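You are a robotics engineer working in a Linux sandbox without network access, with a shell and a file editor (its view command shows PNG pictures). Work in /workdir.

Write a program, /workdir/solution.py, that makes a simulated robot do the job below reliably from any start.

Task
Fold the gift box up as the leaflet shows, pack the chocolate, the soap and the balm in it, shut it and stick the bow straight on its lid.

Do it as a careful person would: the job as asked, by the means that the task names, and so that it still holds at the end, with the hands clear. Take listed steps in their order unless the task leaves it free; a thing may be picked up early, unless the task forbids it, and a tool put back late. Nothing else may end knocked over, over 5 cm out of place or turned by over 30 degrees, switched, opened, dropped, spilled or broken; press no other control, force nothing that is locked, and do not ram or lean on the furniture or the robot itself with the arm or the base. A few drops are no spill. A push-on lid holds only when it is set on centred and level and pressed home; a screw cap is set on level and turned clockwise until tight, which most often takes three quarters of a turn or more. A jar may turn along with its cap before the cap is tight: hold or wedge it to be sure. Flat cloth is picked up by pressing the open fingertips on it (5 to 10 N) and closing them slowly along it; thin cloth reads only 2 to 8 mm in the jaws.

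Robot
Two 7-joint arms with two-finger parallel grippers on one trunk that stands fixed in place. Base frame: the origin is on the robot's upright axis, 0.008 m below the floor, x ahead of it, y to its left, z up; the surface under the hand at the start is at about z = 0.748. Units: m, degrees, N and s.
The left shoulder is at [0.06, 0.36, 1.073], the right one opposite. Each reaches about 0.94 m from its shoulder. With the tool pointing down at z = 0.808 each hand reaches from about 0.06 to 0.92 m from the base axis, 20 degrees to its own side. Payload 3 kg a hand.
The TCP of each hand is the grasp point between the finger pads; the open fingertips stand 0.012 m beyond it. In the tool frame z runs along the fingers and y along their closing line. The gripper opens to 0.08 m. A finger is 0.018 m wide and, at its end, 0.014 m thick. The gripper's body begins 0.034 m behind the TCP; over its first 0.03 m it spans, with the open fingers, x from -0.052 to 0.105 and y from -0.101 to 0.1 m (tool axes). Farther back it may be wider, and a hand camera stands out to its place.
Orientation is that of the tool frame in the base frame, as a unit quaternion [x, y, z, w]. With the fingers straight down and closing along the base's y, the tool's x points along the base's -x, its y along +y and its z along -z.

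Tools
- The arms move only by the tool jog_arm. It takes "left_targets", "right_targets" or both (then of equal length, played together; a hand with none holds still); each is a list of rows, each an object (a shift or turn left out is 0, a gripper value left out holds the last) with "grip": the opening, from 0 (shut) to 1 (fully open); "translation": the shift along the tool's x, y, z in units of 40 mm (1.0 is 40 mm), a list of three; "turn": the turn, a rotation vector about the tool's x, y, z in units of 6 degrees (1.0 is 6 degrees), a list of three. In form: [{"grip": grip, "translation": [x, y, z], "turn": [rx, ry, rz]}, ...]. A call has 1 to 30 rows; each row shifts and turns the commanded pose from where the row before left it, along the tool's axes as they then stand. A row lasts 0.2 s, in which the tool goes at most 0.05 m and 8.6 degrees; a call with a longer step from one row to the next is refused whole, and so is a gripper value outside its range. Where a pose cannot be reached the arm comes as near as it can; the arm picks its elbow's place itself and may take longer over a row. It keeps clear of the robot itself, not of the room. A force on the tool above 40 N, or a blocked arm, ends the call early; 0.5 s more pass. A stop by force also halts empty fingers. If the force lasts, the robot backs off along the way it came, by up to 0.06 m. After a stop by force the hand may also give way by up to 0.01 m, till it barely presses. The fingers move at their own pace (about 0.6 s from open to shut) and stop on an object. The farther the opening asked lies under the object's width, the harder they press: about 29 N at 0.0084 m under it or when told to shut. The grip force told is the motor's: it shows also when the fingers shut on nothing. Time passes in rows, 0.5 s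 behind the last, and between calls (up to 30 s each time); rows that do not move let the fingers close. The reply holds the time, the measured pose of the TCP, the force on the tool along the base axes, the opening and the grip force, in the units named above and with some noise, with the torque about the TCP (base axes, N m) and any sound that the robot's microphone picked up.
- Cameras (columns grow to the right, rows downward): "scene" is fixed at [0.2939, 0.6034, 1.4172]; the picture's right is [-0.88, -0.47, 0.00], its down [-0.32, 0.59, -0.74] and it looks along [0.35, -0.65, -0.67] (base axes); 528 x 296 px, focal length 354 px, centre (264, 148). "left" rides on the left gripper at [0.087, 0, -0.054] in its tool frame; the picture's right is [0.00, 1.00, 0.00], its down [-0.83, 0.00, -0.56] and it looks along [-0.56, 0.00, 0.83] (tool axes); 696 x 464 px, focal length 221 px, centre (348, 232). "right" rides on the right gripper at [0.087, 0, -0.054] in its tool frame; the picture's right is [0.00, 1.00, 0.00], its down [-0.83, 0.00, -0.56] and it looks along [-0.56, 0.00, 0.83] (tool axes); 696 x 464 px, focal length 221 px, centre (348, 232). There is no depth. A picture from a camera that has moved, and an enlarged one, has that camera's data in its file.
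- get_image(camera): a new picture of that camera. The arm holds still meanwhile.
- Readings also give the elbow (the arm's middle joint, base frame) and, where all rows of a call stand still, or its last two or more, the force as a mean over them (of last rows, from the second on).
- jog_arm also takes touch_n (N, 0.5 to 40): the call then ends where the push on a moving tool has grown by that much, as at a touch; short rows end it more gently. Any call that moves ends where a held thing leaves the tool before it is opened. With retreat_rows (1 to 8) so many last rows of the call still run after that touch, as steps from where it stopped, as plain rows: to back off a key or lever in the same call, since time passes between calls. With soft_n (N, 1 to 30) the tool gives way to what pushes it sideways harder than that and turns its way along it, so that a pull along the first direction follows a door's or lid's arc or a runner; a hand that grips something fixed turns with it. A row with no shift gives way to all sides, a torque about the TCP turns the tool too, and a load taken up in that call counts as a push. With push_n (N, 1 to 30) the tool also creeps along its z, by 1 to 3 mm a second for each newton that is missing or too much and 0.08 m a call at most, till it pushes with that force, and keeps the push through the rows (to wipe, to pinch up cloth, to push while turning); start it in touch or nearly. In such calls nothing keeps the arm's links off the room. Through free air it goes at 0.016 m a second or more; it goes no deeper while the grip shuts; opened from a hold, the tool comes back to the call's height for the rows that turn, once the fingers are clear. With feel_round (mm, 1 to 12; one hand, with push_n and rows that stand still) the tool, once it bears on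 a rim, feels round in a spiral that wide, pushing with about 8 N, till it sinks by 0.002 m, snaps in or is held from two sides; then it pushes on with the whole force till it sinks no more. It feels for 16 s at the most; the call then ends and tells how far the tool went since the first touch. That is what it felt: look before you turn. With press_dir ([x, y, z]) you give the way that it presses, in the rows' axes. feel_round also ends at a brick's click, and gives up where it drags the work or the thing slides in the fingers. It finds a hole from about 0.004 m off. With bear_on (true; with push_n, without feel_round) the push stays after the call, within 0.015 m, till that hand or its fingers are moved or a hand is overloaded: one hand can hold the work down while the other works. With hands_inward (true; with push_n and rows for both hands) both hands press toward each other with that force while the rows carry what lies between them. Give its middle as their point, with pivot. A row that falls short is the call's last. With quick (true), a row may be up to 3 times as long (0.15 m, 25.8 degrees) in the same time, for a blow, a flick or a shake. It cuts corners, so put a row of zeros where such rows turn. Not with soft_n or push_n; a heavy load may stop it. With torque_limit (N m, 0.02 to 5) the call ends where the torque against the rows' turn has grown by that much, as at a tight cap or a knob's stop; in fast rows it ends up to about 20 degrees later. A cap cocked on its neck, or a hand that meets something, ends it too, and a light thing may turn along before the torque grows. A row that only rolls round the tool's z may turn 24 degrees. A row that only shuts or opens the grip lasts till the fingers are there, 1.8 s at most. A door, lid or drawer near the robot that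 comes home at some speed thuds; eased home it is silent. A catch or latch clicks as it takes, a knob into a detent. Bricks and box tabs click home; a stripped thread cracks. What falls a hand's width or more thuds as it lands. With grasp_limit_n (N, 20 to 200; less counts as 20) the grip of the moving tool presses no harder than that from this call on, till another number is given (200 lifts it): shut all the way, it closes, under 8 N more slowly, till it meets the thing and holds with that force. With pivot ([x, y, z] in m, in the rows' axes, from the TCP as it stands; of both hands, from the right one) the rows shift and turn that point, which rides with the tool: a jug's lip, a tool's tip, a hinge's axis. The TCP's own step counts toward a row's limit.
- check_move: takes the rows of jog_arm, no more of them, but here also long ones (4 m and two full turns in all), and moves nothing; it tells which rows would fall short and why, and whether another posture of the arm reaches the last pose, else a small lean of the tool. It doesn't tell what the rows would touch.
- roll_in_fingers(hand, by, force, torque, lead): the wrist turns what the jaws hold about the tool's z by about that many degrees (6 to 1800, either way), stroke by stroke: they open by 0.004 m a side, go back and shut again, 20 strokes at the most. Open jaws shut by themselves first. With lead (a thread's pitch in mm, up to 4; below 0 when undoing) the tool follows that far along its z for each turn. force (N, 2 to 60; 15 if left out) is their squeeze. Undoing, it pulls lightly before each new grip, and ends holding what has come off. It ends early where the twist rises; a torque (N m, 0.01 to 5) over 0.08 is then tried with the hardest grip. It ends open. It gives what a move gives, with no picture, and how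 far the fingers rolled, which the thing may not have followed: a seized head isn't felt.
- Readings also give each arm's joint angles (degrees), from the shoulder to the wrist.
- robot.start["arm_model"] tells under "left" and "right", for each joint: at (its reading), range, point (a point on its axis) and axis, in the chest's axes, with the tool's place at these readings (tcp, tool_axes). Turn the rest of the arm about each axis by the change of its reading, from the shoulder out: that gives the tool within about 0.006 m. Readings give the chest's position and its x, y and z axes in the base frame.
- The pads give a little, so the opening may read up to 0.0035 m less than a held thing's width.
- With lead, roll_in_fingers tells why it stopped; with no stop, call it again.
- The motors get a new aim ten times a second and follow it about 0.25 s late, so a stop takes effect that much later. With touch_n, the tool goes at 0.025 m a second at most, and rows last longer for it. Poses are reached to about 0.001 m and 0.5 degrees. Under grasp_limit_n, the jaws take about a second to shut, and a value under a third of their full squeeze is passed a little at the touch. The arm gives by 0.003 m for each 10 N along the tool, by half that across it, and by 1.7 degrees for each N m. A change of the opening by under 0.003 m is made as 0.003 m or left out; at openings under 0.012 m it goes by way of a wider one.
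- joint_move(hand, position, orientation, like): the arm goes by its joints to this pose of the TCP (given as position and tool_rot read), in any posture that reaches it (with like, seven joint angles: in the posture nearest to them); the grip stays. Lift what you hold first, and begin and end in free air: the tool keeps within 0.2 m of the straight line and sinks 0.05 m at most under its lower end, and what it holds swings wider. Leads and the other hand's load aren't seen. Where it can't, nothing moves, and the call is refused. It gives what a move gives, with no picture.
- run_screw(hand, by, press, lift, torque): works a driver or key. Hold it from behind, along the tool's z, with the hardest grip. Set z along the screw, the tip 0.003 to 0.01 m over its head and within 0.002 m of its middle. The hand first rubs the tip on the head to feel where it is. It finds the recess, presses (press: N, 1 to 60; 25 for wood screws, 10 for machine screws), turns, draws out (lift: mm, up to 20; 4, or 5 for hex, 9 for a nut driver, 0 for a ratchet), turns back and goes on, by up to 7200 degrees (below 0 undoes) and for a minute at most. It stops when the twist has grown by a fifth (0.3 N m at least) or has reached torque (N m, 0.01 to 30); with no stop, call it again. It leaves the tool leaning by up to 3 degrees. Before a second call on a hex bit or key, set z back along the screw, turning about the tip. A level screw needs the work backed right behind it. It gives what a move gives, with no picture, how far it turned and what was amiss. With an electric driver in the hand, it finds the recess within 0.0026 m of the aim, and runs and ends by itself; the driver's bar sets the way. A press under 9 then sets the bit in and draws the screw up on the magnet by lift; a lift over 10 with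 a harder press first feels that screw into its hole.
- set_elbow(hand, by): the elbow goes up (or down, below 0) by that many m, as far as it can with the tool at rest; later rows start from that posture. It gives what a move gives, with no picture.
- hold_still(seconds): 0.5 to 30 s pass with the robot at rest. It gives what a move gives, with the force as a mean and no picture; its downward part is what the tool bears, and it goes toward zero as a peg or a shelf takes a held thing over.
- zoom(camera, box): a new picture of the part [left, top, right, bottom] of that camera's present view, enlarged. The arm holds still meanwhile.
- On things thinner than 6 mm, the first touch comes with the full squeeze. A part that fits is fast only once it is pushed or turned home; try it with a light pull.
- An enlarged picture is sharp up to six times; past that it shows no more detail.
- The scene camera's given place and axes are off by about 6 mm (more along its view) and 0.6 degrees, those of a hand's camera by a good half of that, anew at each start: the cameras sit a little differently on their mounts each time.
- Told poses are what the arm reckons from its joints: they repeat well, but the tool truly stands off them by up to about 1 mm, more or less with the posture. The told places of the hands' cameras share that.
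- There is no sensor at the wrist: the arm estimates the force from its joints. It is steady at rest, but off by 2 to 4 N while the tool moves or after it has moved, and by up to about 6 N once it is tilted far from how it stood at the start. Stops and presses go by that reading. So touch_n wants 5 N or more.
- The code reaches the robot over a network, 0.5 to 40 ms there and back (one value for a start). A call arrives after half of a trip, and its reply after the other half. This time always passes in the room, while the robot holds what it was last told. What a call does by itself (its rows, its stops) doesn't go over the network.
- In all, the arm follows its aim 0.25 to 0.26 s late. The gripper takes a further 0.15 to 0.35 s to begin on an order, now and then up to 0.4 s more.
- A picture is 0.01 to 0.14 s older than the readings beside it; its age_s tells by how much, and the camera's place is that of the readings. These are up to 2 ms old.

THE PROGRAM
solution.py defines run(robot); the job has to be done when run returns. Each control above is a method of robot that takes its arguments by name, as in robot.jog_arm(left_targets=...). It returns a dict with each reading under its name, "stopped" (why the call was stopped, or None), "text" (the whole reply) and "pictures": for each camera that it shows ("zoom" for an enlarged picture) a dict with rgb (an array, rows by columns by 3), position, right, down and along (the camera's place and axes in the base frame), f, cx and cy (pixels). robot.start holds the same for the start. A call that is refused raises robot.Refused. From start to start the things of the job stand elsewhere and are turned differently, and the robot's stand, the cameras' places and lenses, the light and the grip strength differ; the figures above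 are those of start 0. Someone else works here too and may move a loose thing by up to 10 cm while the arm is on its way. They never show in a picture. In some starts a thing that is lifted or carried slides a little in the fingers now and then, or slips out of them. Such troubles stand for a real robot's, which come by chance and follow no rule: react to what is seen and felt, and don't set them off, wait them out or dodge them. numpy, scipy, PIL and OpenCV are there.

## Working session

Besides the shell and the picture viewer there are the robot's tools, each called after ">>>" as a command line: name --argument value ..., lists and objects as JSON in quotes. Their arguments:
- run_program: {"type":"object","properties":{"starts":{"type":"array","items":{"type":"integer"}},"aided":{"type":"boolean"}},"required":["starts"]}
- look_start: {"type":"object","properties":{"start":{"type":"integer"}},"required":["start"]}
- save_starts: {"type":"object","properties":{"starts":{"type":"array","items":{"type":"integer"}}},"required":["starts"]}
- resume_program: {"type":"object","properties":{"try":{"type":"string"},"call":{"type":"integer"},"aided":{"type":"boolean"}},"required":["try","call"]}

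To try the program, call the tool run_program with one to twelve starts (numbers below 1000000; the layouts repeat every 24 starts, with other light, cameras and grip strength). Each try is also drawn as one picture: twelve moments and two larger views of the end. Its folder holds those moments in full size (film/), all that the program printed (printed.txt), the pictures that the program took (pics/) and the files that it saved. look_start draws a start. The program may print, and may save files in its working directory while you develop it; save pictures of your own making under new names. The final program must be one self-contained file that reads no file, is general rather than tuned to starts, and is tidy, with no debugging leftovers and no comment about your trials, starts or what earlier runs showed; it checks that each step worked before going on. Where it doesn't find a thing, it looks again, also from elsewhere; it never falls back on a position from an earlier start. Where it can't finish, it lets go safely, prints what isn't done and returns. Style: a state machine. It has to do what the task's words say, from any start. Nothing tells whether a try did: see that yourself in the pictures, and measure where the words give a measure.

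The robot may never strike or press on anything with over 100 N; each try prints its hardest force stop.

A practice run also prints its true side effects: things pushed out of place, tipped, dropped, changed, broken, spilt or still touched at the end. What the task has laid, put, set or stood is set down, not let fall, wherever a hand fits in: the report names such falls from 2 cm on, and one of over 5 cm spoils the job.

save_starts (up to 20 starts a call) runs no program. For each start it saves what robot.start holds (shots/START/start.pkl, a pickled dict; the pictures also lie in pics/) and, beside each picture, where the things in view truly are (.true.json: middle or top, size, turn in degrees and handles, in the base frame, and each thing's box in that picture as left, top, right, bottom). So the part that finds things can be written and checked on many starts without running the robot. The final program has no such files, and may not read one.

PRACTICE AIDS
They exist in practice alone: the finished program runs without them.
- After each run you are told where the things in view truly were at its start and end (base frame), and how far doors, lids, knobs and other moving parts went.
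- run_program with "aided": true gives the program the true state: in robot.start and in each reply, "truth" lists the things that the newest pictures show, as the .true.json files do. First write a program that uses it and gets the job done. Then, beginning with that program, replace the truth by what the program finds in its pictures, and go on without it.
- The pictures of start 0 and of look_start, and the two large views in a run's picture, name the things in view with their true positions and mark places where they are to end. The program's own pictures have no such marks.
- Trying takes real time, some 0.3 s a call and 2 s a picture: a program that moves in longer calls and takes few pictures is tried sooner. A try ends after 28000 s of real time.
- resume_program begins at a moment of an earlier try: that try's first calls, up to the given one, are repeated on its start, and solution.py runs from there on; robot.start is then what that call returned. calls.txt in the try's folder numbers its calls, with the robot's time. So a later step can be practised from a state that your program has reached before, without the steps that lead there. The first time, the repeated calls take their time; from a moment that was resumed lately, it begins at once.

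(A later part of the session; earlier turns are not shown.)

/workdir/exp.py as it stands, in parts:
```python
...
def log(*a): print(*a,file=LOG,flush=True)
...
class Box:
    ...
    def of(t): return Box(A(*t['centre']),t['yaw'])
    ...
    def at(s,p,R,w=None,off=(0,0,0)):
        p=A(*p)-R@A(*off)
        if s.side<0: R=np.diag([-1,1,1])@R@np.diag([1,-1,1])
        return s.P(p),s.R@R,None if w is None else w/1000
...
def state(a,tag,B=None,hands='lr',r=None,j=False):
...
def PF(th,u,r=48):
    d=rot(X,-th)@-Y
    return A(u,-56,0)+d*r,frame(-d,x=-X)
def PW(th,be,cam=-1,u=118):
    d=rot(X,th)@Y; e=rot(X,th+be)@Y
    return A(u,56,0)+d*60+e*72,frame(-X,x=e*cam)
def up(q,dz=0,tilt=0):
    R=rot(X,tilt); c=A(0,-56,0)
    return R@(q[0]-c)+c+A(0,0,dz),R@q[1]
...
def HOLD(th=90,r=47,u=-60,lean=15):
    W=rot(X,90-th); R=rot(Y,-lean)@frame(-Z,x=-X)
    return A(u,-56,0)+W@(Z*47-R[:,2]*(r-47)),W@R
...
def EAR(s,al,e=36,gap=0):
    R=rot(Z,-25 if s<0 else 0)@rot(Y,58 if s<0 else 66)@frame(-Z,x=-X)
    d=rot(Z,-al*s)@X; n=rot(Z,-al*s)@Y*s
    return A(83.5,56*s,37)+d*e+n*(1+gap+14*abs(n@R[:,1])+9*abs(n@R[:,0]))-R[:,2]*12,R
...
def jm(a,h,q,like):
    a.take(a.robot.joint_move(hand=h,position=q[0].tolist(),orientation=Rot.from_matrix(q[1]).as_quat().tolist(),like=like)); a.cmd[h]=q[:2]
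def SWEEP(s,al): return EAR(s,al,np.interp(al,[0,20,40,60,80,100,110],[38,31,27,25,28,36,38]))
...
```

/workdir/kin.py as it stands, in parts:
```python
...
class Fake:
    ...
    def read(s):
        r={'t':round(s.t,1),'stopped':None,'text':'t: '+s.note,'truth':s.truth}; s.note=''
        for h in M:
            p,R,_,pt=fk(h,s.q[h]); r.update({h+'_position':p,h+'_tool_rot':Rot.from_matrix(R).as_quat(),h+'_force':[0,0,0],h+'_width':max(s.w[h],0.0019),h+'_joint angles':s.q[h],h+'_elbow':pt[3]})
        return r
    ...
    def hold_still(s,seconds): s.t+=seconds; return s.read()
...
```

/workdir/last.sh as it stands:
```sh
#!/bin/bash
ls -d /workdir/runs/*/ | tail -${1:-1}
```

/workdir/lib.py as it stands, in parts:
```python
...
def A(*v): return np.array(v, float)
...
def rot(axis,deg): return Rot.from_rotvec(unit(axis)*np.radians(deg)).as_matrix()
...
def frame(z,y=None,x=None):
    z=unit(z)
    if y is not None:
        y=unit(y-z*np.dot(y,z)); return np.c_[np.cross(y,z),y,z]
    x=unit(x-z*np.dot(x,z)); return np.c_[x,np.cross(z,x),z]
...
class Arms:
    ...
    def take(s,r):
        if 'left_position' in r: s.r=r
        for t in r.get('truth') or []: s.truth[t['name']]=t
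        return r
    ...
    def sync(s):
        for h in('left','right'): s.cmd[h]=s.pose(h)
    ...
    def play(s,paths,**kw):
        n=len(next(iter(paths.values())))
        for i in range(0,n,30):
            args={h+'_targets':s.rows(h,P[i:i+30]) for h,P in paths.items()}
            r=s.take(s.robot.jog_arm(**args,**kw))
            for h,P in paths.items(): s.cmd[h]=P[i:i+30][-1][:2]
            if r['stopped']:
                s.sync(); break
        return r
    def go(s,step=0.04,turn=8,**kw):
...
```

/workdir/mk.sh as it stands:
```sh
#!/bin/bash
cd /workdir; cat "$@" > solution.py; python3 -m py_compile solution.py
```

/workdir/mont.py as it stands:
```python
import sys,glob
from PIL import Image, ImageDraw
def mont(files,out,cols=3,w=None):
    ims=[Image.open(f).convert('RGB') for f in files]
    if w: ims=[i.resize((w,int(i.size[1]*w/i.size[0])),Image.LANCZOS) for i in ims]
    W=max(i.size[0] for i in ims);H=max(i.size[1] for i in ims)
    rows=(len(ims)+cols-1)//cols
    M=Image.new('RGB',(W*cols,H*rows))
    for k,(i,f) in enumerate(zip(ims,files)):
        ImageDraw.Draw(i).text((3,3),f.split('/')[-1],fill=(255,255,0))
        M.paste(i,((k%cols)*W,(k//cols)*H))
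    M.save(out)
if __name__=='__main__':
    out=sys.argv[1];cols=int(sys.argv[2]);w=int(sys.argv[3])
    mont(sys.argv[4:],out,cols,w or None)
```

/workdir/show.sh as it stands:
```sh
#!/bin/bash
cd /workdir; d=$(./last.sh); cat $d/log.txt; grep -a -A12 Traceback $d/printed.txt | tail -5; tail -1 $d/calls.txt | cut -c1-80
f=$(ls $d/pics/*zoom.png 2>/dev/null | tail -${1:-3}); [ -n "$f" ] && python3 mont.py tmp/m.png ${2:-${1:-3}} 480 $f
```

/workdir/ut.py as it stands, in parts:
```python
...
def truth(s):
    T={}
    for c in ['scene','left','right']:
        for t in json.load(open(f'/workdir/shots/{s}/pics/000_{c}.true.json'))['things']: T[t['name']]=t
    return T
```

>>> run_program --starts '[6,15,16]' --aided true

```text
start 6: the program ran to its end; ended at 30 s after 12 calls; force stops 0; side effects: none; picture: runs/028_start6/film.png
truly, at the start (base frame, m): gift box middle [0.598, 0.089, 0.746], turned -93.0 degrees; chocolate middle [0.616, -0.305, 0.761], turned -97.0 degrees; gift box inside top [0.602, 0.088, 0.747], turned -93.0 degrees; soap middle [0.611, -0.218, 0.762], turned -97.0 degrees; balm middle [0.705, -0.229, 0.761], turned -97.0 degrees; bow middle [0.772, -0.31, 0.764], turned -97.0 degrees; gift box left outer wall middle [0.603, 0.204, 0.746], turned to -0.0 degrees (shut 90.0, open 0.0); gift box back wall middle [0.684, 0.085, 0.746], turned to -0.0 degrees (shut 90.0, open 0.0); gift box left back ear middle [0.687, 0.193, 0.746], turned to 0.0 degrees (shut 90.0, open 0.0); gift box front wall middle [0.512, 0.092, 0.746], turned to 0.0 degrees (shut 90.0, open 0.0); gift box left wall top middle [0.604, 0.237, 0.746], turned to 0.0 degrees (shut 90.0, open 0.0); gift box left front ear middle [0.518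, 0.2, 0.746], turned to -0.0 degrees (shut 90.0, open 0.0); gift box left inner wall middle [0.606, 0.269, 0.746], turned to 0.0 degrees (shut 90.0, open 0.0); gift box right outer wall middle [0.593, -0.027, 0.746], turned to -0.0 degrees (shut 90.0, open 0.0); gift box right back ear middle [0.677, -0.023, 0.746], turned to 0.0 degrees (shut 90.0, open 0.0); gift box lid middle [0.768, 0.081, 0.746], turned to -0.0 degrees (shut 90.0, open 0.0)
truly, at the end (base frame, m): gift box middle [0.562, 0.087, 0.746], turned -92.0 degrees; chocolate middle [0.616, -0.305, 0.761], turned -97.0 degrees; gift box inside top [0.566, 0.087, 0.747], turned -92.0 degrees; soap middle [0.611, -0.218, 0.762], turned -97.0 degrees; balm middle [0.705, -0.229, 0.761], turned -97.0 degrees; bow middle [0.772, -0.31, 0.764], turned -97.0 degrees; gift box front wall middle [0.496, 0.089, 0.774], turned to 69.9 degrees (shut 90.0, open 0.0); gift box right front ear middle [0.493, -0.019, 0.772], turned to 0.0 degrees (shut 90.0, open 0.0); gift box left front ear middle [0.499, 0.197, 0.772], turned to 0.0 degrees (shut 90.0, open 0.0); gift box right outer wall middle [0.559, -0.029, 0.746], turned to 0.1 degrees (shut 90.0, open 0.0); gift box left outer wall middle [0.565, 0.203, 0.746], turned to 0.1 degrees (shut 90.0, open 0.0); gift box back wall middle [0.648, 0.085, 0.746], turned to -0.0 degrees (shut 90.0, open 0.0); gift box right wall top middle [0.558, -0.061, 0.746], turned to 0.2 degrees (shut 90.0, open 0.0); gift box left wall top middle [0.566, 0.236, 0.746], turned to -0.0 degrees (shut 90.0, open 0.0); gift box right back ear middle [0.643, -0.023, 0.746], turned to 0.1 degrees (shut 90.0, open 0.0); gift box left back ear middle [0.649, 0.193, 0.746], turned to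 0.1 degrees (shut 90.0, open 0.0)
truly, parts that move: gift box left outer wall turns from 90 (shut) to 0 (open) degrees: -0 at the start, -0 to 0.1 on the way, 0.1 at the end; gift box back wall turns from 90 (shut) to 0 (open) degrees: -0 at the start, -0 to 0.3 on the way, -0 at the end; gift box left back ear turns from 90 (shut) to 0 (open) degrees: 0 at the start, 0 to 0.1 on the way, 0.1 at the end; gift box front wall turns from 90 (shut) to 0 (open) degrees: 0 at the start, 0 to 120.7 on the way, 69.9 at the end; gift box left wall top turns from 90 (shut) to 0 (open) degrees: 0 at the start, 0 to 0 on the way, -0 at the end; gift box left front ear turns from 90 (shut) to 0 (open) degrees: -0 at the start, -0 to -0 on the way, 0 at the end; gift box left inner wall turns from 90 (shut) to 0 (open) degrees: 0 at the start, 0 to 0 on the way, -0 at the end; gift box right outer wall turns from 90 (shut) to 0 (open) degrees: -0 at the start, -0 to 0.1 on the way, 0.1 at the end

start 15: the program ran to its end; ended at 27 s after 12 calls; force stops 2, the hardest at 130 N; side effects: none; picture: runs/028_start15/film.png
truly, at the start (base frame, m): gift box middle [0.627, 0.254, 0.738], turned -68.0 degrees; chocolate middle [0.611, -0.157, 0.753], turned -93.0 degrees; gift box inside top [0.631, 0.256, 0.739], turned -68.0 degrees; soap middle [0.601, -0.071, 0.754], turned -93.0 degrees; balm middle [0.696, -0.076, 0.754], turned -93.0 degrees; bow middle [0.767, -0.153, 0.757], turned -93.0 degrees; gift board middle [0.683, -0.118, 0.741], turned -93.0 degrees; gift box front wall middle [0.548, 0.222, 0.738], turned to 0.0 degrees (shut 90.0, open 0.0); gift box left outer wall middle [0.583, 0.362, 0.738], turned to -0.0 degrees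 (shut 90.0, open 0.0); gift box left front ear middle [0.508, 0.322, 0.738], turned to -0.0 degrees (shut 90.0, open 0.0); gift box back wall middle [0.707, 0.287, 0.738], turned to -0.0 degrees (shut 90.0, open 0.0); gift box left wall top middle [0.571, 0.391, 0.738], turned to 0.0 degrees (shut 90.0, open 0.0); gift box left back ear middle [0.664, 0.386, 0.738], turned to 0.0 degrees (shut 90.0, open 0.0); gift box right outer wall middle [0.671, 0.147, 0.738], turned to -0.0 degrees (shut 90.0, open 0.0); gift box right front ear middle [0.59, 0.122, 0.738], turned to -0.0 degrees (shut 90.0, open 0.0); gift box left inner wall middle [0.559, 0.421, 0.738], turned to 0.0 degrees (shut 90.0, open 0.0)
truly, at the end (base frame, m): gift box middle [0.627, 0.254, 0.738], turned -68.0 degrees; chocolate middle [0.611, -0.157, 0.753], turned -93.0 degrees; gift box inside top [0.631, 0.256, 0.739], turned -68.0 degrees; soap middle [0.601, -0.071, 0.754], turned -93.0 degrees; balm middle [0.696, -0.076, 0.754], turned -93.0 degrees; bow middle [0.767, -0.153, 0.757], turned -93.0 degrees; gift box front wall middle [0.548, 0.222, 0.738], turned to 0.0 degrees (shut 90.0, open 0.0); gift box left front ear middle [0.508, 0.322, 0.738], turned to -0.0 degrees (shut 90.0, open 0.0); gift box right front ear middle [0.59, 0.122, 0.738], turned to -0.0 degrees (shut 90.0, open 0.0); gift box left outer wall middle [0.583, 0.362, 0.738], turned to -0.0 degrees (shut 90.0, open 0.0); gift box right outer wall middle [0.671, 0.147, 0.738], turned to -0.0 degrees (shut 90.0, open 0.0); gift box back wall middle [0.707, 0.287, 0.738], turned to -0.0 degrees (shut 90.0, open 0.0); gift box left wall top middle [0.571, 0.391, 0.738], turned to 0.0 degrees (shut 90.0, open 0.0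); gift box right wall top middle [0.683, 0.117, 0.738], turned to 0.0 degrees (shut 90.0, open 0.0); gift box left back ear middle [0.664, 0.386, 0.738], turned to 0.0 degrees (shut 90.0, open 0.0); gift box right back ear middle [0.746, 0.186, 0.738], turned to 0.0 degrees (shut 90.0, open 0.0)
truly, parts that move: gift box front wall turns from 90 (shut) to 0 (open) degrees: 0 at the start, 0 to 0 on the way, 0 at the end; gift box left outer wall turns from 90 (shut) to 0 (open) degrees: -0 at the start, -0 to -0 on the way, -0 at the end; gift box left front ear turns from 90 (shut) to 0 (open) degrees: -0 at the start, -0 to -0 on the way, -0 at the end; gift box back wall turns from 90 (shut) to 0 (open) degrees: -0 at the start, -0 to -0 on the way, -0 at the end; gift box left wall top turns from 90 (shut) to 0 (open) degrees: 0 at the start, 0 to 0 on the way, 0 at the end; gift box left back ear turns from 90 (shut) to 0 (open) degrees: 0 at the start, 0 to 0 on the way, 0 at the end; gift box right outer wall turns from 90 (shut) to 0 (open) degrees: -0 at the start, -0 to -0 on the way, -0 at the end; gift box right front ear turns from 90 (shut) to 0 (open) degrees: -0 at the start, -0 to -0 on the way, -0 at the end

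start 16: the program ran to its end; ended at 31 s after 12 calls; force stops 0; side effects: none; picture: runs/028_start16/film.png
truly, at the start (base frame, m): gift box middle [0.619, 0.119, 0.748], turned -118.0 degrees; chocolate middle [0.593, -0.252, 0.763], turned -94.0 degrees; gift box inside top [0.622, 0.117, 0.749], turned -118.0 degrees; soap middle [0.584, -0.165, 0.764], turned -94.0 degrees; balm middle [0.679, -0.172, 0.764], turned -94.0 degrees; bow middle [0.749, -0.25, 0.766], turned -94.0 degrees; gift board middle [0.666, -0.214, 0.751], turned -94.0 degrees; gift box left front ear middle [0.595, 0.254, 0.748], turned to -0.0 degrees (shut 90.0, open 0.0); gift box front wall middle [0.543, 0.159, 0.748], turned to 0.0 degrees (shut 90.0, open 0.0); gift box left outer wall middle [0.673, 0.222, 0.748], turned to -0.0 degrees (shut 90.0, open 0.0); gift box left wall top middle [0.688, 0.25, 0.748], turned to 0.0 degrees (shut 90.0, open 0.0); gift box left inner wall middle [0.703, 0.279, 0.748], turned to 0.0 degrees (shut 90.0, open 0.0); gift box left back ear middle [0.744, 0.176, 0.748], turned to 0.0 degrees (shut 90.0, open 0.0); gift box back wall middle [0.695, 0.079, 0.748], turned to -0.0 degrees (shut 90.0, open 0.0); gift box right front ear middle [0.494, 0.063, 0.748], turned to -0.0 degrees (shut 90.0, open 0.0); gift box right outer wall middle [0.565, 0.017, 0.748], turned to -0.0 degrees (shut 90.0, open 0.0)
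truly, at the end (base frame, m): gift box middle [0.566, 0.121, 0.748], turned -91.0 degrees; chocolate middle [0.593, -0.252, 0.763], turned -94.0 degrees; gift box inside top [0.57, 0.121, 0.749], turned -91.0 degrees; soap middle [0.584, -0.165, 0.764], turned -94.0 degrees; balm middle [0.679, -0.172, 0.764], turned -94.0 degrees; bow middle [0.749, -0.25, 0.766], turned -94.0 degrees; gift box front wall middle [0.5, 0.122, 0.776], turned to 69.5 degrees (shut 90.0, open 0.0); gift box right front ear middle [0.499, 0.014, 0.775], turned to 0.0 degrees (shut 90.0, open 0.0); gift box left front ear middle [0.502, 0.23, 0.775], turned to 0.0 degrees (shut 90.0, open 0.0); gift box right outer wall middle [0.565, 0.005, 0.748], turned to 0.0 degrees (shut 90.0, open 0.0); gift box left outer wall middle [0.568, 0.237, 0.748], turned to 0.0 degrees (shut 90.0, open 0.0); gift box back wall middle [0.652, 0.12, 0.748], turned to -0.0 degrees (shut 90.0, open 0.0); gift box right wall top middle [0.564, -0.027, 0.748], turned to -0.0 degrees (shut 90.0, open 0.0); gift box left wall top middle [0.569, 0.269, 0.748], turned to 0.0 degrees (shut 90.0, open 0.0); gift box right back ear middle [0.649, 0.012, 0.748], turned to 0.0 degrees (shut 90.0, open 0.0); gift box left back ear middle [0.652, 0.228, 0.748], turned to 0.1 degrees (shut 90.0, open 0.0)
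truly, parts that move: gift box left front ear turns from 90 (shut) to 0 (open) degrees: -0 at the start, -0 to -0 on the way, 0 at the end; gift box front wall turns from 90 (shut) to 0 (open) degrees: 0 at the start, 0 to 120.4 on the way, 69.5 at the end; gift box left outer wall turns from 90 (shut) to 0 (open) degrees: -0 at the start, -0 to -0 on the way, 0 at the end; gift box left wall top turns from 90 (shut) to 0 (open) degrees: 0 at the start, 0 to 0 on the way, 0 at the end; gift box left inner wall turns from 90 (shut) to 0 (open) degrees: 0 at the start, 0 to 0 on the way, 0 at the end; gift box left back ear turns from 90 (shut) to 0 (open) degrees: 0 at the start, 0 to 0.1 on the way, 0.1 at the end; gift box back wall turns from 90 (shut) to 0 (open) degrees: -0 at the start, -0 to 0.1 on the way, -0 at the end; gift box right front ear turns from 90 (shut) to 0 (open) degrees: -0 at the start, -0 to -0 on the way, 0 at the end
```

```bash
cd /workdir; for d in $(./last.sh 3); do cat $d/log.txt; done
```

```text
15 [-23.14022801 -67.33313054   0.        ] -25.0
down 4.8  | 0,0,0 y0 t0 L[-134.7,60.4,25.6]F[0,1,1]w0.0 R[180.9,28.8,56.4]F[1,1,0]w0.0
pushed 7.5  | -7,71,0 y25 t0 L[-131.9,65.6,26.7]F[-2,1,-1]w0.0 R[187.7,45.1,56.2]F[0,1,-1]w0.0
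pinch 14.4  | 0,0,0 y0 t0 L[4.1,-121.2,24.4]F[-2,0,-2]w0.9J[34,36,2,140,-123,73,86] stops so far: 2, the hardest at 130 N stopped in row 2 (left hand): the force on the tool passed its limit at 130 N (the readings are from
0.0
held 24.3  | 0,0,0 y0 t0 L[-0.8,-32.5,41.3]F[-1,0,0]w0.0 stops so far: 2, the hardest at 130 N
[-0.11, -0.13, 0.11]
rest 27.3  | 0,0,0 y0 t0 L[-0.4,-70.8,46.7]F[0,1,-2]w40.0 stops so far: 2, the hardest at 130 N
[-0.13, -0.18, -0.07]
16 [ 27.80852649 -54.30770344   0.        ] 28.75
down 5.7  | 0,0,0 y0 t0 L[-147.7,71.1,12.8]F[-1,-3,9]w0.0 R[147.2,71.1,12.8]F[3,-1,10]w0.0
pushed 8.4  | -1,6,0 y-2 t0 L[-146.9,72.7,13.4]F[-2,4,7]w0.0 R[148.7,72.0,13.0]F[3,2,8]w0.0
pinch 17.7 f=14 | 0,2,0 y0 t0 L[0.5,-102.8,12.7]F[1,-2,0]w1.6J[49,35,-2,146,-134,75,92]
41.4
held 27.9 f=120 | -1,1,0 y0 t0 L[-0.3,-29.7,44.3]F[-3,1,7]w1.6
[-0.08, 0.08, 0.23]
rest 31.2 f=70 | 0,2,0 y0 t0 L[1.1,-70.2,49.0]F[-2,0,1]w39.7
[-0.36, 0.04, -0.16]
6 [  5.02384813 -41.84993538   0.        ] 0.75
down 5.4  | 0,0,0 y0 t0 L[-147.1,71.6,12.6]F[-1,-2,11]w0.0 R[147.9,71.3,12.3]F[1,-2,7]w0.0
pushed 8.2  | -1,5,0 y0 t0 L[-147.2,72.8,12.8]F[-1,4,7]w0.0 R[147.6,71.6,10.8]F[2,3,4]w0.0
pinch 16.7 f=14 | 1,2,0 y0 t0 L[0.1,-102.8,12.4]F[0,-1,-1]w1.8J[51,36,-1,143,-132,74,90]
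23.9
held 26.9 f=121 | 0,0,0 y0 t0 L[-0.2,-30.4,43.5]F[0,0,6]w1.8
[-0.13, 0.09, -0.24]
rest 30.2 f=70 | 0,2,0 y0 t0 L[0.4,-70.3,48.5]F[0,0,1]w39.8
[0.12, 0.19, -0.13]
```

```bash
cd /workdir
python3 - <<'EOF'
s=open('lib.py').read()
s=s.replace("""            if r['stopped']:
                s.sync(); break""","""            if r['stopped'] or 'out of reach' in r['text']:
                s.sync()
                if 'touch_n' not in kw: raise RuntimeError(r['stopped'] or r['text'][r['text'].find('out of reach')-12:][:300])
                break""")
open('lib.py','w').write(s)
EOF
cat >> exp.py <<'EOF'
def NIP(s,u,v,w,h=34):
    """tip edge of the inner pad (the one nearer the box middle) at u, |v|"""
    R=rot(Z,-25 if s<0 else 0)@rot(Y,58 if s<0 else 66)@frame(-Z,x=-X)
    return A(u,v*s,h)-R@A(0,-s*w/2,12),R,w
EOF
cat > t1.py <<'EOF'
def run(robot):
    a=Arms(robot); B=Box(A(0.56,0.069,0.739),-89)
    a.take(robot.set_elbow(hand='right',by=0.15))
    a.go(right=B.at(*up(PW(142,2),20),0)); a.take(robot.hold_still(seconds=6)); state(a,'b142',B)
    a.go(left=[B.at(*up(PF(15,68),z),0) for z in(20,20,10)],right=[B.at(*up(PW(t,l),z),0) for t,l,z in((120,0,20),(100,-25,20),(88,-54,10))])
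    a.go(left=[B.at(*PF(f,68),0) for f in(30,50,70,85,100)],right=[B.at(*PW(88,-54),0)]*5); a.take(robot.hold_still(seconds=2)); state(a,'f100',B)
    a.go(left=[B.at(*PF(f,68),0) for f in(80,62)],right=[B.at(*PW(84,-31),0)]*2)
    a.go(left=B.at(*PF(62,68),36))
    B=Box.of(a.truth['gift box']); log(B.o,B.yaw); B.o[2]=0.739
    a.go(left=B.at(*PF(62,68,130),36)); jm(a,'left',B.at(*HOLD(62,130)),[-17,50,58,125,-100,45,20])
    a.go(left=B.at(*HOLD(60),36),step=0.03)
    a.go(left=B.at(*HOLD(60),0)); state(a,'pinch',B,'l')
    a.go(right=B.at(*PW(84,-31),50)); state(a,'open',B,'')
    a.go(left=[B.at(*up(HOLD(76),-2),0),B.at(*up(HOLD(90),-4),0)],right=[B.at(*PW(82,-29,u=170),50),B.at(*up(PW(82,-25,u=190),40),0)]); state(a,'free',B)
    a.go(right=[B.at(*up(EAR(-1,0,80,10),60),0),B.at(*EAR(-1,0,70,10),0),B.at(*EAR(-1,0,36,8),0)])
    a.go(right=[B.at(*SWEEP(-1,al),0) for al in(20,40,60,80,100,115)]+[B.at(*EAR(-1,al,30),0) for al in(128,138)]); a.take(robot.hold_still(seconds=4)); state(a,'fe',B,'r')
    a.go(right=[B.at(*EAR(-1,al,30),0) for al in(120,100,85,75)]+[B.at(*EAR(-1,90,36,75),0),B.at(*EAR(1,0,80,20),0),B.at(*EAR(1,0,38,18),0)]); state(a,'ear1',B,'r')
    a.go(right=[B.at(*SWEEP(1,al),0) for al in(0,20,40)]+[B.at(*NIP(1,*k)) for k in((100,50,20),(93,42,28),(93,42,28),(88,36,32))]); state(a,'be',B,'r')
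    for k in((76,36,26),(66,36,22),(66,39,19)):
        a.go(right=B.at(*NIP(1,*k))); state(a,'be',B,'r')
    a.take(robot.hold_still(seconds=4))
    a.go(right=[B.at(*NIP(1,*k)) for k in((72,36,22),(80,34,24),(86,34,24),(92,34,24),(98,34,24),(140,34,24))]); state(a,'off',B,'r')
EOF
./mk.sh lib.py exp.py t1.py
```

```text
(no output)
```

>>> resume_program --try "020_start19" --call 17 --aided true

```text
start 19: the program ran to its end; ended at 90 s after 24 calls; force stops 0; side effects: none; picture: runs/029_start19/film.png
truly, at the start (base frame, m): gift box middle [0.6, 0.074, 0.739], turned -84.0 degrees; chocolate middle [0.636, -0.328, 0.754], turned -71.0 degrees; gift box inside top [0.604, 0.075, 0.74], turned -84.0 degrees; soap middle [0.594, -0.251, 0.755], turned -71.0 degrees; balm middle [0.684, -0.221, 0.754], turned -71.0 degrees; bow middle [0.779, -0.266, 0.757], turned -71.0 degrees; gift box front wall middle [0.515, 0.065, 0.739], turned to 0.0 degrees (shut 90.0, open 0.0); gift box left front ear middle [0.505, 0.173, 0.739], turned to -0.0 degrees (shut 90.0, open 0.0); gift box left outer wall middle [0.588, 0.19, 0.739], turned to -0.0 degrees (shut 90.0, open 0.0); gift box left wall top middle [0.584, 0.222, 0.739], turned to 0.0 degrees (shut 90.0, open 0.0); gift box back wall middle [0.686, 0.083, 0.739], turned to -0.0 degrees (shut 90.0, open 0.0); gift box right front ear middle [0.528, -0.042, 0.739], turned to -0.0 degrees (shut 90.0, open 0.0); gift box left inner wall middle [0.581, 0.254, 0.739], turned to 0.0 degrees (shut 90.0, open 0.0); gift box left back ear middle [0.673, 0.191, 0.739], turned to 0.0 degrees (shut 90.0, open 0.0); gift box right outer wall middle [0.612, -0.041, 0.739], turned to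 -0.0 degrees (shut 90.0, open 0.0); gift box right wall top middle [0.616, -0.073, 0.739], turned to 0.0 degrees (shut 90.0, open 0.0)
truly, at the end (base frame, m): gift box middle [0.526, 0.1, 0.739], turned -105.0 degrees; chocolate middle [0.636, -0.328, 0.754], turned -71.0 degrees; gift box inside top [0.53, 0.099, 0.74], turned -105.0 degrees; balm middle [0.684, -0.221, 0.754], turned -71.0 degrees; bow middle [0.779, -0.266, 0.757], turned -71.0 degrees; gift box front wall middle [0.451, 0.121, 0.759], turned to 41.9 degrees (shut 90.0, open 0.0); gift box right back ear middle [0.564, -0.021, 0.765], turned to -0.2 degrees (shut 90.0, open 0.0); gift box right lid wing middle [0.611, -0.026, 0.839], turned to -0.9 degrees (shut 90.0, open 0.0); gift box back wall middle [0.592, 0.083, 0.766], turned to 65.7 degrees (shut 90.0, open 0.0); gift box left front ear middle [0.479, 0.225, 0.758], turned to -0.0 degrees (shut 90.0, open 0.0); gift box left outer wall middle [0.556, 0.213, 0.739], turned to 0.3 degrees (shut 90.0, open 0.0); gift box left back ear middle [0.62, 0.187, 0.764], turned to -1.1 degrees (shut 90.0, open 0.0); gift box left wall top middle [0.564, 0.244, 0.739], turned to 0.3 degrees (shut 90.0, open 0.0); gift box right wall top middle [0.488, -0.043, 0.739], turned to -0.1 degrees (shut 90.0, open 0.0); gift box right inner wall middle [0.479, -0.074, 0.739], turned to -0.0 degrees (shut 90.0, open 0.0); gift box right front ear middle [0.424, 0.016, 0.758], turned to -0.0 degrees (shut 90.0, open 0.0)
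truly, parts that move: gift box front wall turns from 90 (shut) to 0 (open) degrees: 0 at the start, 0 to 100.7 on the way, 41.9 at the end; gift box left front ear turns from 90 (shut) to 0 (open) degrees: -0 at the start, -0 to -0 on the way, -0 at the end; gift box left outer wall turns from 90 (shut) to 0 (open) degrees: -0 at the start, -0 to 1.2 on the way, 0.3 at the end; gift box left wall top turns from 90 (shut) to 0 (open) degrees: 0 at the start, 0 to 0.3 on the way, 0.3 at the end; gift box back wall turns from 90 (shut) to 0 (open) degrees: -0 at the start, -0 to 141.1 on the way, 65.7 at the end; gift box right front ear turns from 90 (shut) to 0 (open) degrees: -0 at the start, -0 to -0 on the way, -0 at the end; gift box left inner wall turns from 90 (shut) to 0 (open) degrees: 0 at the start, 0 to 0.3 on the way, 0.3 at the end; gift box left back ear turns from 90 (shut) to 0 (open) degrees: 0 at the start, -1.1 to 0 on the way, -1.1 at the end
```

```bash
cd /workdir && ./show.sh 1
```

```text
b142 41.1 b=141 f=14 lid=3 rbe=-4 | 4,1,19 y0 t1 L[69.0,-103.5,32.1]F[3,-3,-1]w1.8 R[118.2,-48.9,99.9]F[1,1,-3]w1.9
f100 50.2 b=87 f=101 lid=-53 rbe=-1 | 3,0,0 y0 t0 L[68.6,-47.3,48.1]F[-2,-5,4]w1.8 R[117.9,118.5,100.3]F[-1,-1,-2]w1.9
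[0.565 0.067 0.74 ] -89.0
pinch 59.4 b=66 f=42 lid=-14 | 0,-21,2 y-1 t1 L[-60.3,-80.3,40.3]F[1,-1,-1]w0.0
open 60.6 lid=-12 | 1,-18,0 y-1 t0 
free 62.6  | 1,-18,0 y-1 t0 L[-59.6,-55.7,42.8]F[0,-2,1]w0.0 R[189.2,103.8,160.2]F[0,-1,-1]w0.0
fe 74.5  | 1,-18,0 y-1 t0 R[80.5,-28.3,43.3]F[0,0,0]w0.0
ear1 78.2  | 1,-18,0 y-1 t0 R[132.7,88.3,42.2]F[2,-2,0]w0.0
be 80.1  | -19,-36,0 y-14 t0 R[99.0,52.0,38.9]F[0,0,-1]w32.0
be 81.3  | -25,-38,0 y-16 t0 R[86.9,48.7,38.9]F[0,-2,-1]w25.9
be 82.5  | -35,-38,0 y-16 t0 R[77.2,47.0,39.0]F[0,-2,-2]w22.1
be 83.7  | -34,-38,0 y-16 t0 R[77.1,48.5,39.1]F[1,-3,-1]w19.0
off 90.1  | -34,-38,0 y-16 t0 R[150.7,45.4,39.8]F[-2,-2,0]w24.0
41 90.1 s jog_arm
```

```bash
cd /workdir && ls && cat lib.py && cat exp.py && cat t1.py
```

```text
__pycache__
exp.py
geo.py
kin.py
last.sh
lib.py
mk.sh
mont.py
pics
runs
shots
show.sh
solution.py
start0
t1.py
t_side.py
tmp
ut.py
import numpy as np, cv2, json
from scipy.spatial.transform import Rotation as Rot, Slerp

def A(*v): return np.array(v, float)
def unit(v):
    v=np.asarray(v,float); return v/np.linalg.norm(v)
def rot(axis,deg): return Rot.from_rotvec(unit(axis)*np.radians(deg)).as_matrix()
X,Y,Z=np.eye(3)
def frame(z,y=None,x=None):
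    z=unit(z)
    if y is not None:
        y=unit(y-z*np.dot(y,z)); return np.c_[np.cross(y,z),y,z]
    x=unit(x-z*np.dot(x,z)); return np.c_[x,np.cross(z,x),z]
DOWN=frame(-Z,Y)
def ang(Ra,Rb): return np.degrees(Rot.from_matrix(Ra.T@Rb).magnitude())

class Arms:
    def __init__(s,robot):
        s.robot=robot; s.r=robot.start; s.truth={}
        s.grip={h:min(1,s.r[h+'_width']/0.08) for h in('left','right')}
        s.cmd={}
        s.take(robot.start); s.sync()
    def take(s,r):
        if 'left_position' in r: s.r=r
        for t in r.get('truth') or []: s.truth[t['name']]=t
        return r
    def pose(s,h): return A(*s.r[h+'_position']),Rot.from_quat(s.r[h+'_tool_rot']).as_matrix()
    def sync(s):
        for h in('left','right'): s.cmd[h]=s.pose(h)
    def rows(s,h,poses):
        p,R=s.cmd[h]; out=[]
        for q in poses:
            row={'translation':(R.T@(q[0]-p)/0.04).tolist(),'turn':(np.degrees(Rot.from_matrix(R.T@q[1]).as_rotvec())/6).tolist()}
            if len(q)>2 and q[2] is not None: row['grip']=float(np.clip(q[2]/0.08,0,1))
            out.append(row); p,R=q[0],q[1]
        return out
    def play(s,paths,**kw):
        n=len(next(iter(paths.values())))
        for i in range(0,n,30):
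            args={h+'_targets':s.rows(h,P[i:i+30]) for h,P in paths.items()}
            r=s.take(s.robot.jog_arm(**args,**kw))
            for h,P in paths.items(): s.cmd[h]=P[i:i+30][-1][:2]
            if r['stopped'] or 'out of reach' in r['text']:
                s.sync()
                if 'touch_n' not in kw: raise RuntimeError(r['stopped'] or r['text'][r['text'].find('out of reach')-12:][:300])
                break
        return r
    def go(s,step=0.04,turn=8,**kw):
        goals={h:kw.pop(h) for h in('left','right') if h in kw}
        goals={h:(g if isinstance(g,list) else [g]) for h,g in goals.items()}
        m=len(next(iter(goals.values())))
        paths={h:[] for h in goals}; cur={h:s.cmd[h] for h in goals}
        for k in range(m):
            n=max(1,*[int(np.ceil(max(np.linalg.norm(g[k][0]-cur[h][0])/step,ang(g[k][1],cur[h][1])/turn)-1e-6)) for h,g in goals.items()])
            for h,g in goals.items():
                p,R=cur[h]; q=g[k]; rv=Rot.from_matrix(R.T@q[1]).as_rotvec()
                for i in range(1,n+1):
                    paths[h].append((p+(q[0]-p)*i/n,R@Rot.from_rotvec(rv*i/n).as_matrix(),q[2] if len(q)>2 else None))
                cur[h]=q[:2]
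        return s.play(paths,**kw)
def project(pic,P):
    d=np.asarray(P,float)-pic['position']
    z=d@pic['along']
    return np.stack([pic['cx']+pic['f']*(d@pic['right'])/z,pic['cy']+pic['f']*(d@pic['down'])/z],-1)
LOG=open('log.txt','w')
def log(*a): print(*a,file=LOG,flush=True)
SH={'front wall':'f','back wall':'b','lid':'lid','tuck flap':'tuck'}
for m in('left','right'): SH.update({m+' outer wall':m[0]+'o',m+' wall top':m[0]+'t',m+' inner wall':m[0]+'i',m+' front ear':m[0]+'fe',m+' back ear':m[0]+'be',m+' lid wing':m[0]+'w'})
def short(n): return SH.get(n[9:],n)
HAND={1:'right',-1:'left'}
class Box:
    def __init__(s,o,yaw,side=1): s.o=o; s.yaw=yaw; s.R=rot(Z,yaw); s.side=side
    @staticmethod
    def of(t): return Box(A(*t['centre']),t['yaw'])
    def mirror(s,side): return Box(s.o,s.yaw,side)
    def moved(s,u,v,yaw): return Box(s.P(A(u,v,0)),s.yaw+yaw)
    def P(s,p): return s.o+s.R@(A(*p)*A(s.side,1,1))/1000
    def loc(s,p): return s.R.T@(A(*p)-s.o)*1000*A(s.side,1,1)
    def at(s,p,R,w=None,off=(0,0,0)):
        p=A(*p)-R@A(*off)
        if s.side<0: R=np.diag([-1,1,1])@R@np.diag([1,-1,1])
        return s.P(p),s.R@R,None if w is None else w/1000
_last={}
def state(a,tag,B=None,hands='lr',r=None,j=False):
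    r=r or a.r
    T={t['name']:t for t in r.get('truth') or []}
    def el(*ns):
        for n in ns:
            if 'gift box '+n in T:
                x=B.R.T@A(*T['gift box '+n]['axis']); return np.degrees(np.arctan2(x[2],x[1]))%180
    e=el('left back ear','right back ear')
    if 'gift box back wall' not in T and e is not None: T['gift box back wall']={'now':e}
    s=' '.join(f"{short(n)}={t['now']:.0f}" for n,t in sorted(T.items()) if 'now' in t and abs(t['now']-_last.get(n,0))>1.5 and not _last.update({n:t['now']}))
    b=T.get('gift box'); q=a.r
    extra=[l[:100] for l in r['text'].split('\n') if not l.startswith(('t:','left_','right_','chest','left joints','right joints','taken','mean'))]
    extra=['TOUCH' if 'as much as was asked' in l else l for l in extra]
    f=lambda v,d=0:','.join(f'{x+0.0:.{d}f}' for x in np.round(v,d))
    pos=' '.join(f"{h[0].upper()}[{f(B.loc(q[h+'_position']),1)}]F[{f(B.R.T@A(*q[h+'_force']))}]w{q[h+'_width']*1000:.1f}"+(f"J[{f(q[h+'_joint angles'])}]" if j else '') for h in('left','right') if h[0] in hands)
    log(tag,q['t'],s,'|',b and f"{f(B.loc(b['centre']))} y{b['yaw']-B.yaw:.0f} t{b['tilt']}",pos,*extra)
def snap(a,B,c=(0,0,60),rad=0.2):
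    pic=SCENE
    P=B.P(c); x,y=project(pic,P); k=rad*pic['f']/((P-pic['position'])@pic['along'])
    a.take(a.robot.zoom(camera='scene',box=[max(0,int(x-k)),max(0,int(y-k*0.56)),min(528,int(x+k)),min(296,int(y+k*0.56))]))
def PF(th,u,r=48):
    d=rot(X,-th)@-Y
    return A(u,-56,0)+d*r,frame(-d,x=-X)
def PW(th,be,cam=-1,u=118):
    d=rot(X,th)@Y; e=rot(X,th+be)@Y
    return A(u,56,0)+d*60+e*72,frame(-X,x=e*cam)
def up(q,dz=0,tilt=0):
    R=rot(X,tilt); c=A(0,-56,0)
    return R@(q[0]-c)+c+A(0,0,dz),R@q[1]
SCENE={'position':A(*[0.5578, -0.1585, 1.7776]),'right':A(*[0.8122, -0.5833, 0.0]),'down':A(*[-0.5707, -0.7946, -0.207]),'along':A(*[0.1207, 0.1681, -0.9783]),'f':291.0,'cx':264.0,'cy':148.0}
def HOLD(th=90,r=47,u=-60,lean=15):
    W=rot(X,90-th); R=rot(Y,-lean)@frame(-Z,x=-X)
    return A(u,-56,0)+W@(Z*47-R[:,2]*(r-47)),W@R
def tipped(q,deg):
    R=rot(X,-deg); c=A(0,56,0)
    return R@(q[0]-c)+c,R@q[1]
def EAR(s,al,e=36,gap=0):
    R=rot(Z,-25 if s<0 else 0)@rot(Y,58 if s<0 else 66)@frame(-Z,x=-X)
    d=rot(Z,-al*s)@X; n=rot(Z,-al*s)@Y*s
    return A(83.5,56*s,37)+d*e+n*(1+gap+14*abs(n@R[:,1])+9*abs(n@R[:,0]))-R[:,2]*12,R
def CHAIN(th,r=103,tilt=40):
    R=rot(Y,tilt)@frame(-Z,x=-X)
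    return A(85.7,-20,0)+rot(Y,-th)@A(r,0,-1)-R@A(9,0,12),R
def jm(a,h,q,like):
    a.take(a.robot.joint_move(hand=h,position=q[0].tolist(),orientation=Rot.from_matrix(q[1]).as_quat().tolist(),like=like)); a.cmd[h]=q[:2]
def SWEEP(s,al): return EAR(s,al,np.interp(al,[0,20,40,60,80,100,110],[38,31,27,25,28,36,38]))
def SR(tilt): return rot(Y,tilt)@frame(-Z,x=-Y)
def PUSH(u,z,w=56,tilt=25,v=0):
    R=SR(tilt); return A(u,v,z)-R@A(0,w/2+14,12),R,w
def ROLL(phi,r,tilt,w=None,v=0):
    f=np.radians(phi); R=SR(tilt)
    c=A(85.7-4.7*np.sin(f/2)-r*np.sin(f)+.75*np.cos(f),v,60+4.7*np.cos(f/2)+r*np.cos(f)+.75*np.sin(f))
    w=w or (86.5-c[0])/np.cos(np.radians(tilt))
    return c-R@A(0,w/2,12),R,w
EDGE={0: (0.434, 0.0), 1: (0.452, 5.0), 2: (0.426, 2.5), 3: (0.452, -2.5), 4: (0.456, 7.0), 5: (0.48, -4.5), 6: (0.484, -2.25), 7: (0.476, -4.25), 8: (0.452, -2.5), 9: (0.43, -1.0), 10: (0.486, -6.0), 11: (0.462, 1.0), 12: (0.474, -2.75), 13: (0.49, -4.5), 14: (0.462, -1.5), 15: (0.484, -3.0), 16: (0.486, 0.75), 17: (0.454, -0.75), 18: (0.492, -3.25), 19: (0.47, -2.25), 20: (0.498, -2.5), 21: (0.466, 3.5), 22: (0.47, 6.0), 23: (0.426, 1.25)}
LAY= {0: [0.557, 0.116, 0.749], 1: [0.582, 0.228, 0.731], 2: [0.564, 0.259, 0.732], 3: [0.592, 0.191, 0.742], 4: [0.582, 0.233, 0.744], 5: [0.632, 0.195, 0.735], 6: [0.598, 0.089, 0.746], 7: [0.611, 0.29, 0.739], 8: [0.588, 0.176, 0.743], 9: [0.591, 0.204, 0.732], 10: [0.603, 0.24, 0.749], 11: [0.606, 0.251, 0.739], 12: [0.595, 0.128, 0.749], 13: [0.629, 0.231, 0.743], 14: [0.595, 0.267, 0.743], 15: [0.627, 0.254, 0.738], 16: [0.619, 0.119, 0.748], 17: [0.584, 0.095, 0.746], 18: [0.65, 0.252, 0.75], 19: [0.6, 0.074, 0.739], 20: [0.624, 0.213, 0.741], 21: [0.58, 0.16, 0.74], 22: [0.625, 0.227, 0.738], 23: [0.594, 0.216, 0.732]}
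def NIP(s,u,v,w,h=34):
    """tip edge of the inner pad (the one nearer the box middle) at u, |v|"""
    R=rot(Z,-25 if s<0 else 0)@rot(Y,58 if s<0 else 66)@frame(-Z,x=-X)
    return A(u,v*s,h)-R@A(0,-s*w/2,12),R,w
def run(robot):
    a=Arms(robot); B=Box(A(0.56,0.069,0.739),-89)
    a.take(robot.set_elbow(hand='right',by=0.15))
    a.go(right=B.at(*up(PW(142,2),20),0)); a.take(robot.hold_still(seconds=6)); state(a,'b142',B)
    a.go(left=[B.at(*up(PF(15,68),z),0) for z in(20,20,10)],right=[B.at(*up(PW(t,l),z),0) for t,l,z in((120,0,20),(100,-25,20),(88,-54,10))])
    a.go(left=[B.at(*PF(f,68),0) for f in(30,50,70,85,100)],right=[B.at(*PW(88,-54),0)]*5); a.take(robot.hold_still(seconds=2)); state(a,'f100',B)
    a.go(left=[B.at(*PF(f,68),0) for f in(80,62)],right=[B.at(*PW(84,-31),0)]*2)
    a.go(left=B.at(*PF(62,68),36))
    B=Box.of(a.truth['gift box']); log(B.o,B.yaw); B.o[2]=0.739
    a.go(left=B.at(*PF(62,68,130),36)); jm(a,'left',B.at(*HOLD(62,130)),[-17,50,58,125,-100,45,20])
    a.go(left=B.at(*HOLD(60),36),step=0.03)
    a.go(left=B.at(*HOLD(60),0)); state(a,'pinch',B,'l')
    a.go(right=B.at(*PW(84,-31),50)); state(a,'open',B,'')
    a.go(left=[B.at(*up(HOLD(76),-2),0),B.at(*up(HOLD(90),-4),0)],right=[B.at(*PW(82,-29,u=170),50),B.at(*up(PW(82,-25,u=190),40),0)]); state(a,'free',B)
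    a.go(right=[B.at(*up(EAR(-1,0,80,10),60),0),B.at(*EAR(-1,0,70,10),0),B.at(*EAR(-1,0,36,8),0)])
    a.go(right=[B.at(*SWEEP(-1,al),0) for al in(20,40,60,80,100,115)]+[B.at(*EAR(-1,al,30),0) for al in(128,138)]); a.take(robot.hold_still(seconds=4)); state(a,'fe',B,'r')
    a.go(right=[B.at(*EAR(-1,al,30),0) for al in(120,100,85,75)]+[B.at(*EAR(-1,90,36,75),0),B.at(*EAR(1,0,80,20),0),B.at(*EAR(1,0,38,18),0)]); state(a,'ear1',B,'r')
    a.go(right=[B.at(*SWEEP(1,al),0) for al in(0,20,40)]+[B.at(*NIP(1,*k)) for k in((100,50,20),(93,42,28),(93,42,28),(88,36,32))]); state(a,'be',B,'r')
    for k in((76,36,26),(66,36,22),(66,39,19)):
        a.go(right=B.at(*NIP(1,*k))); state(a,'be',B,'r')
    a.take(robot.hold_still(seconds=4))
    a.go(right=[B.at(*NIP(1,*k)) for k in((72,36,22),(80,34,24),(86,34,24),(92,34,24),(98,34,24),(140,34,24))]); state(a,'off',B,'r')
```

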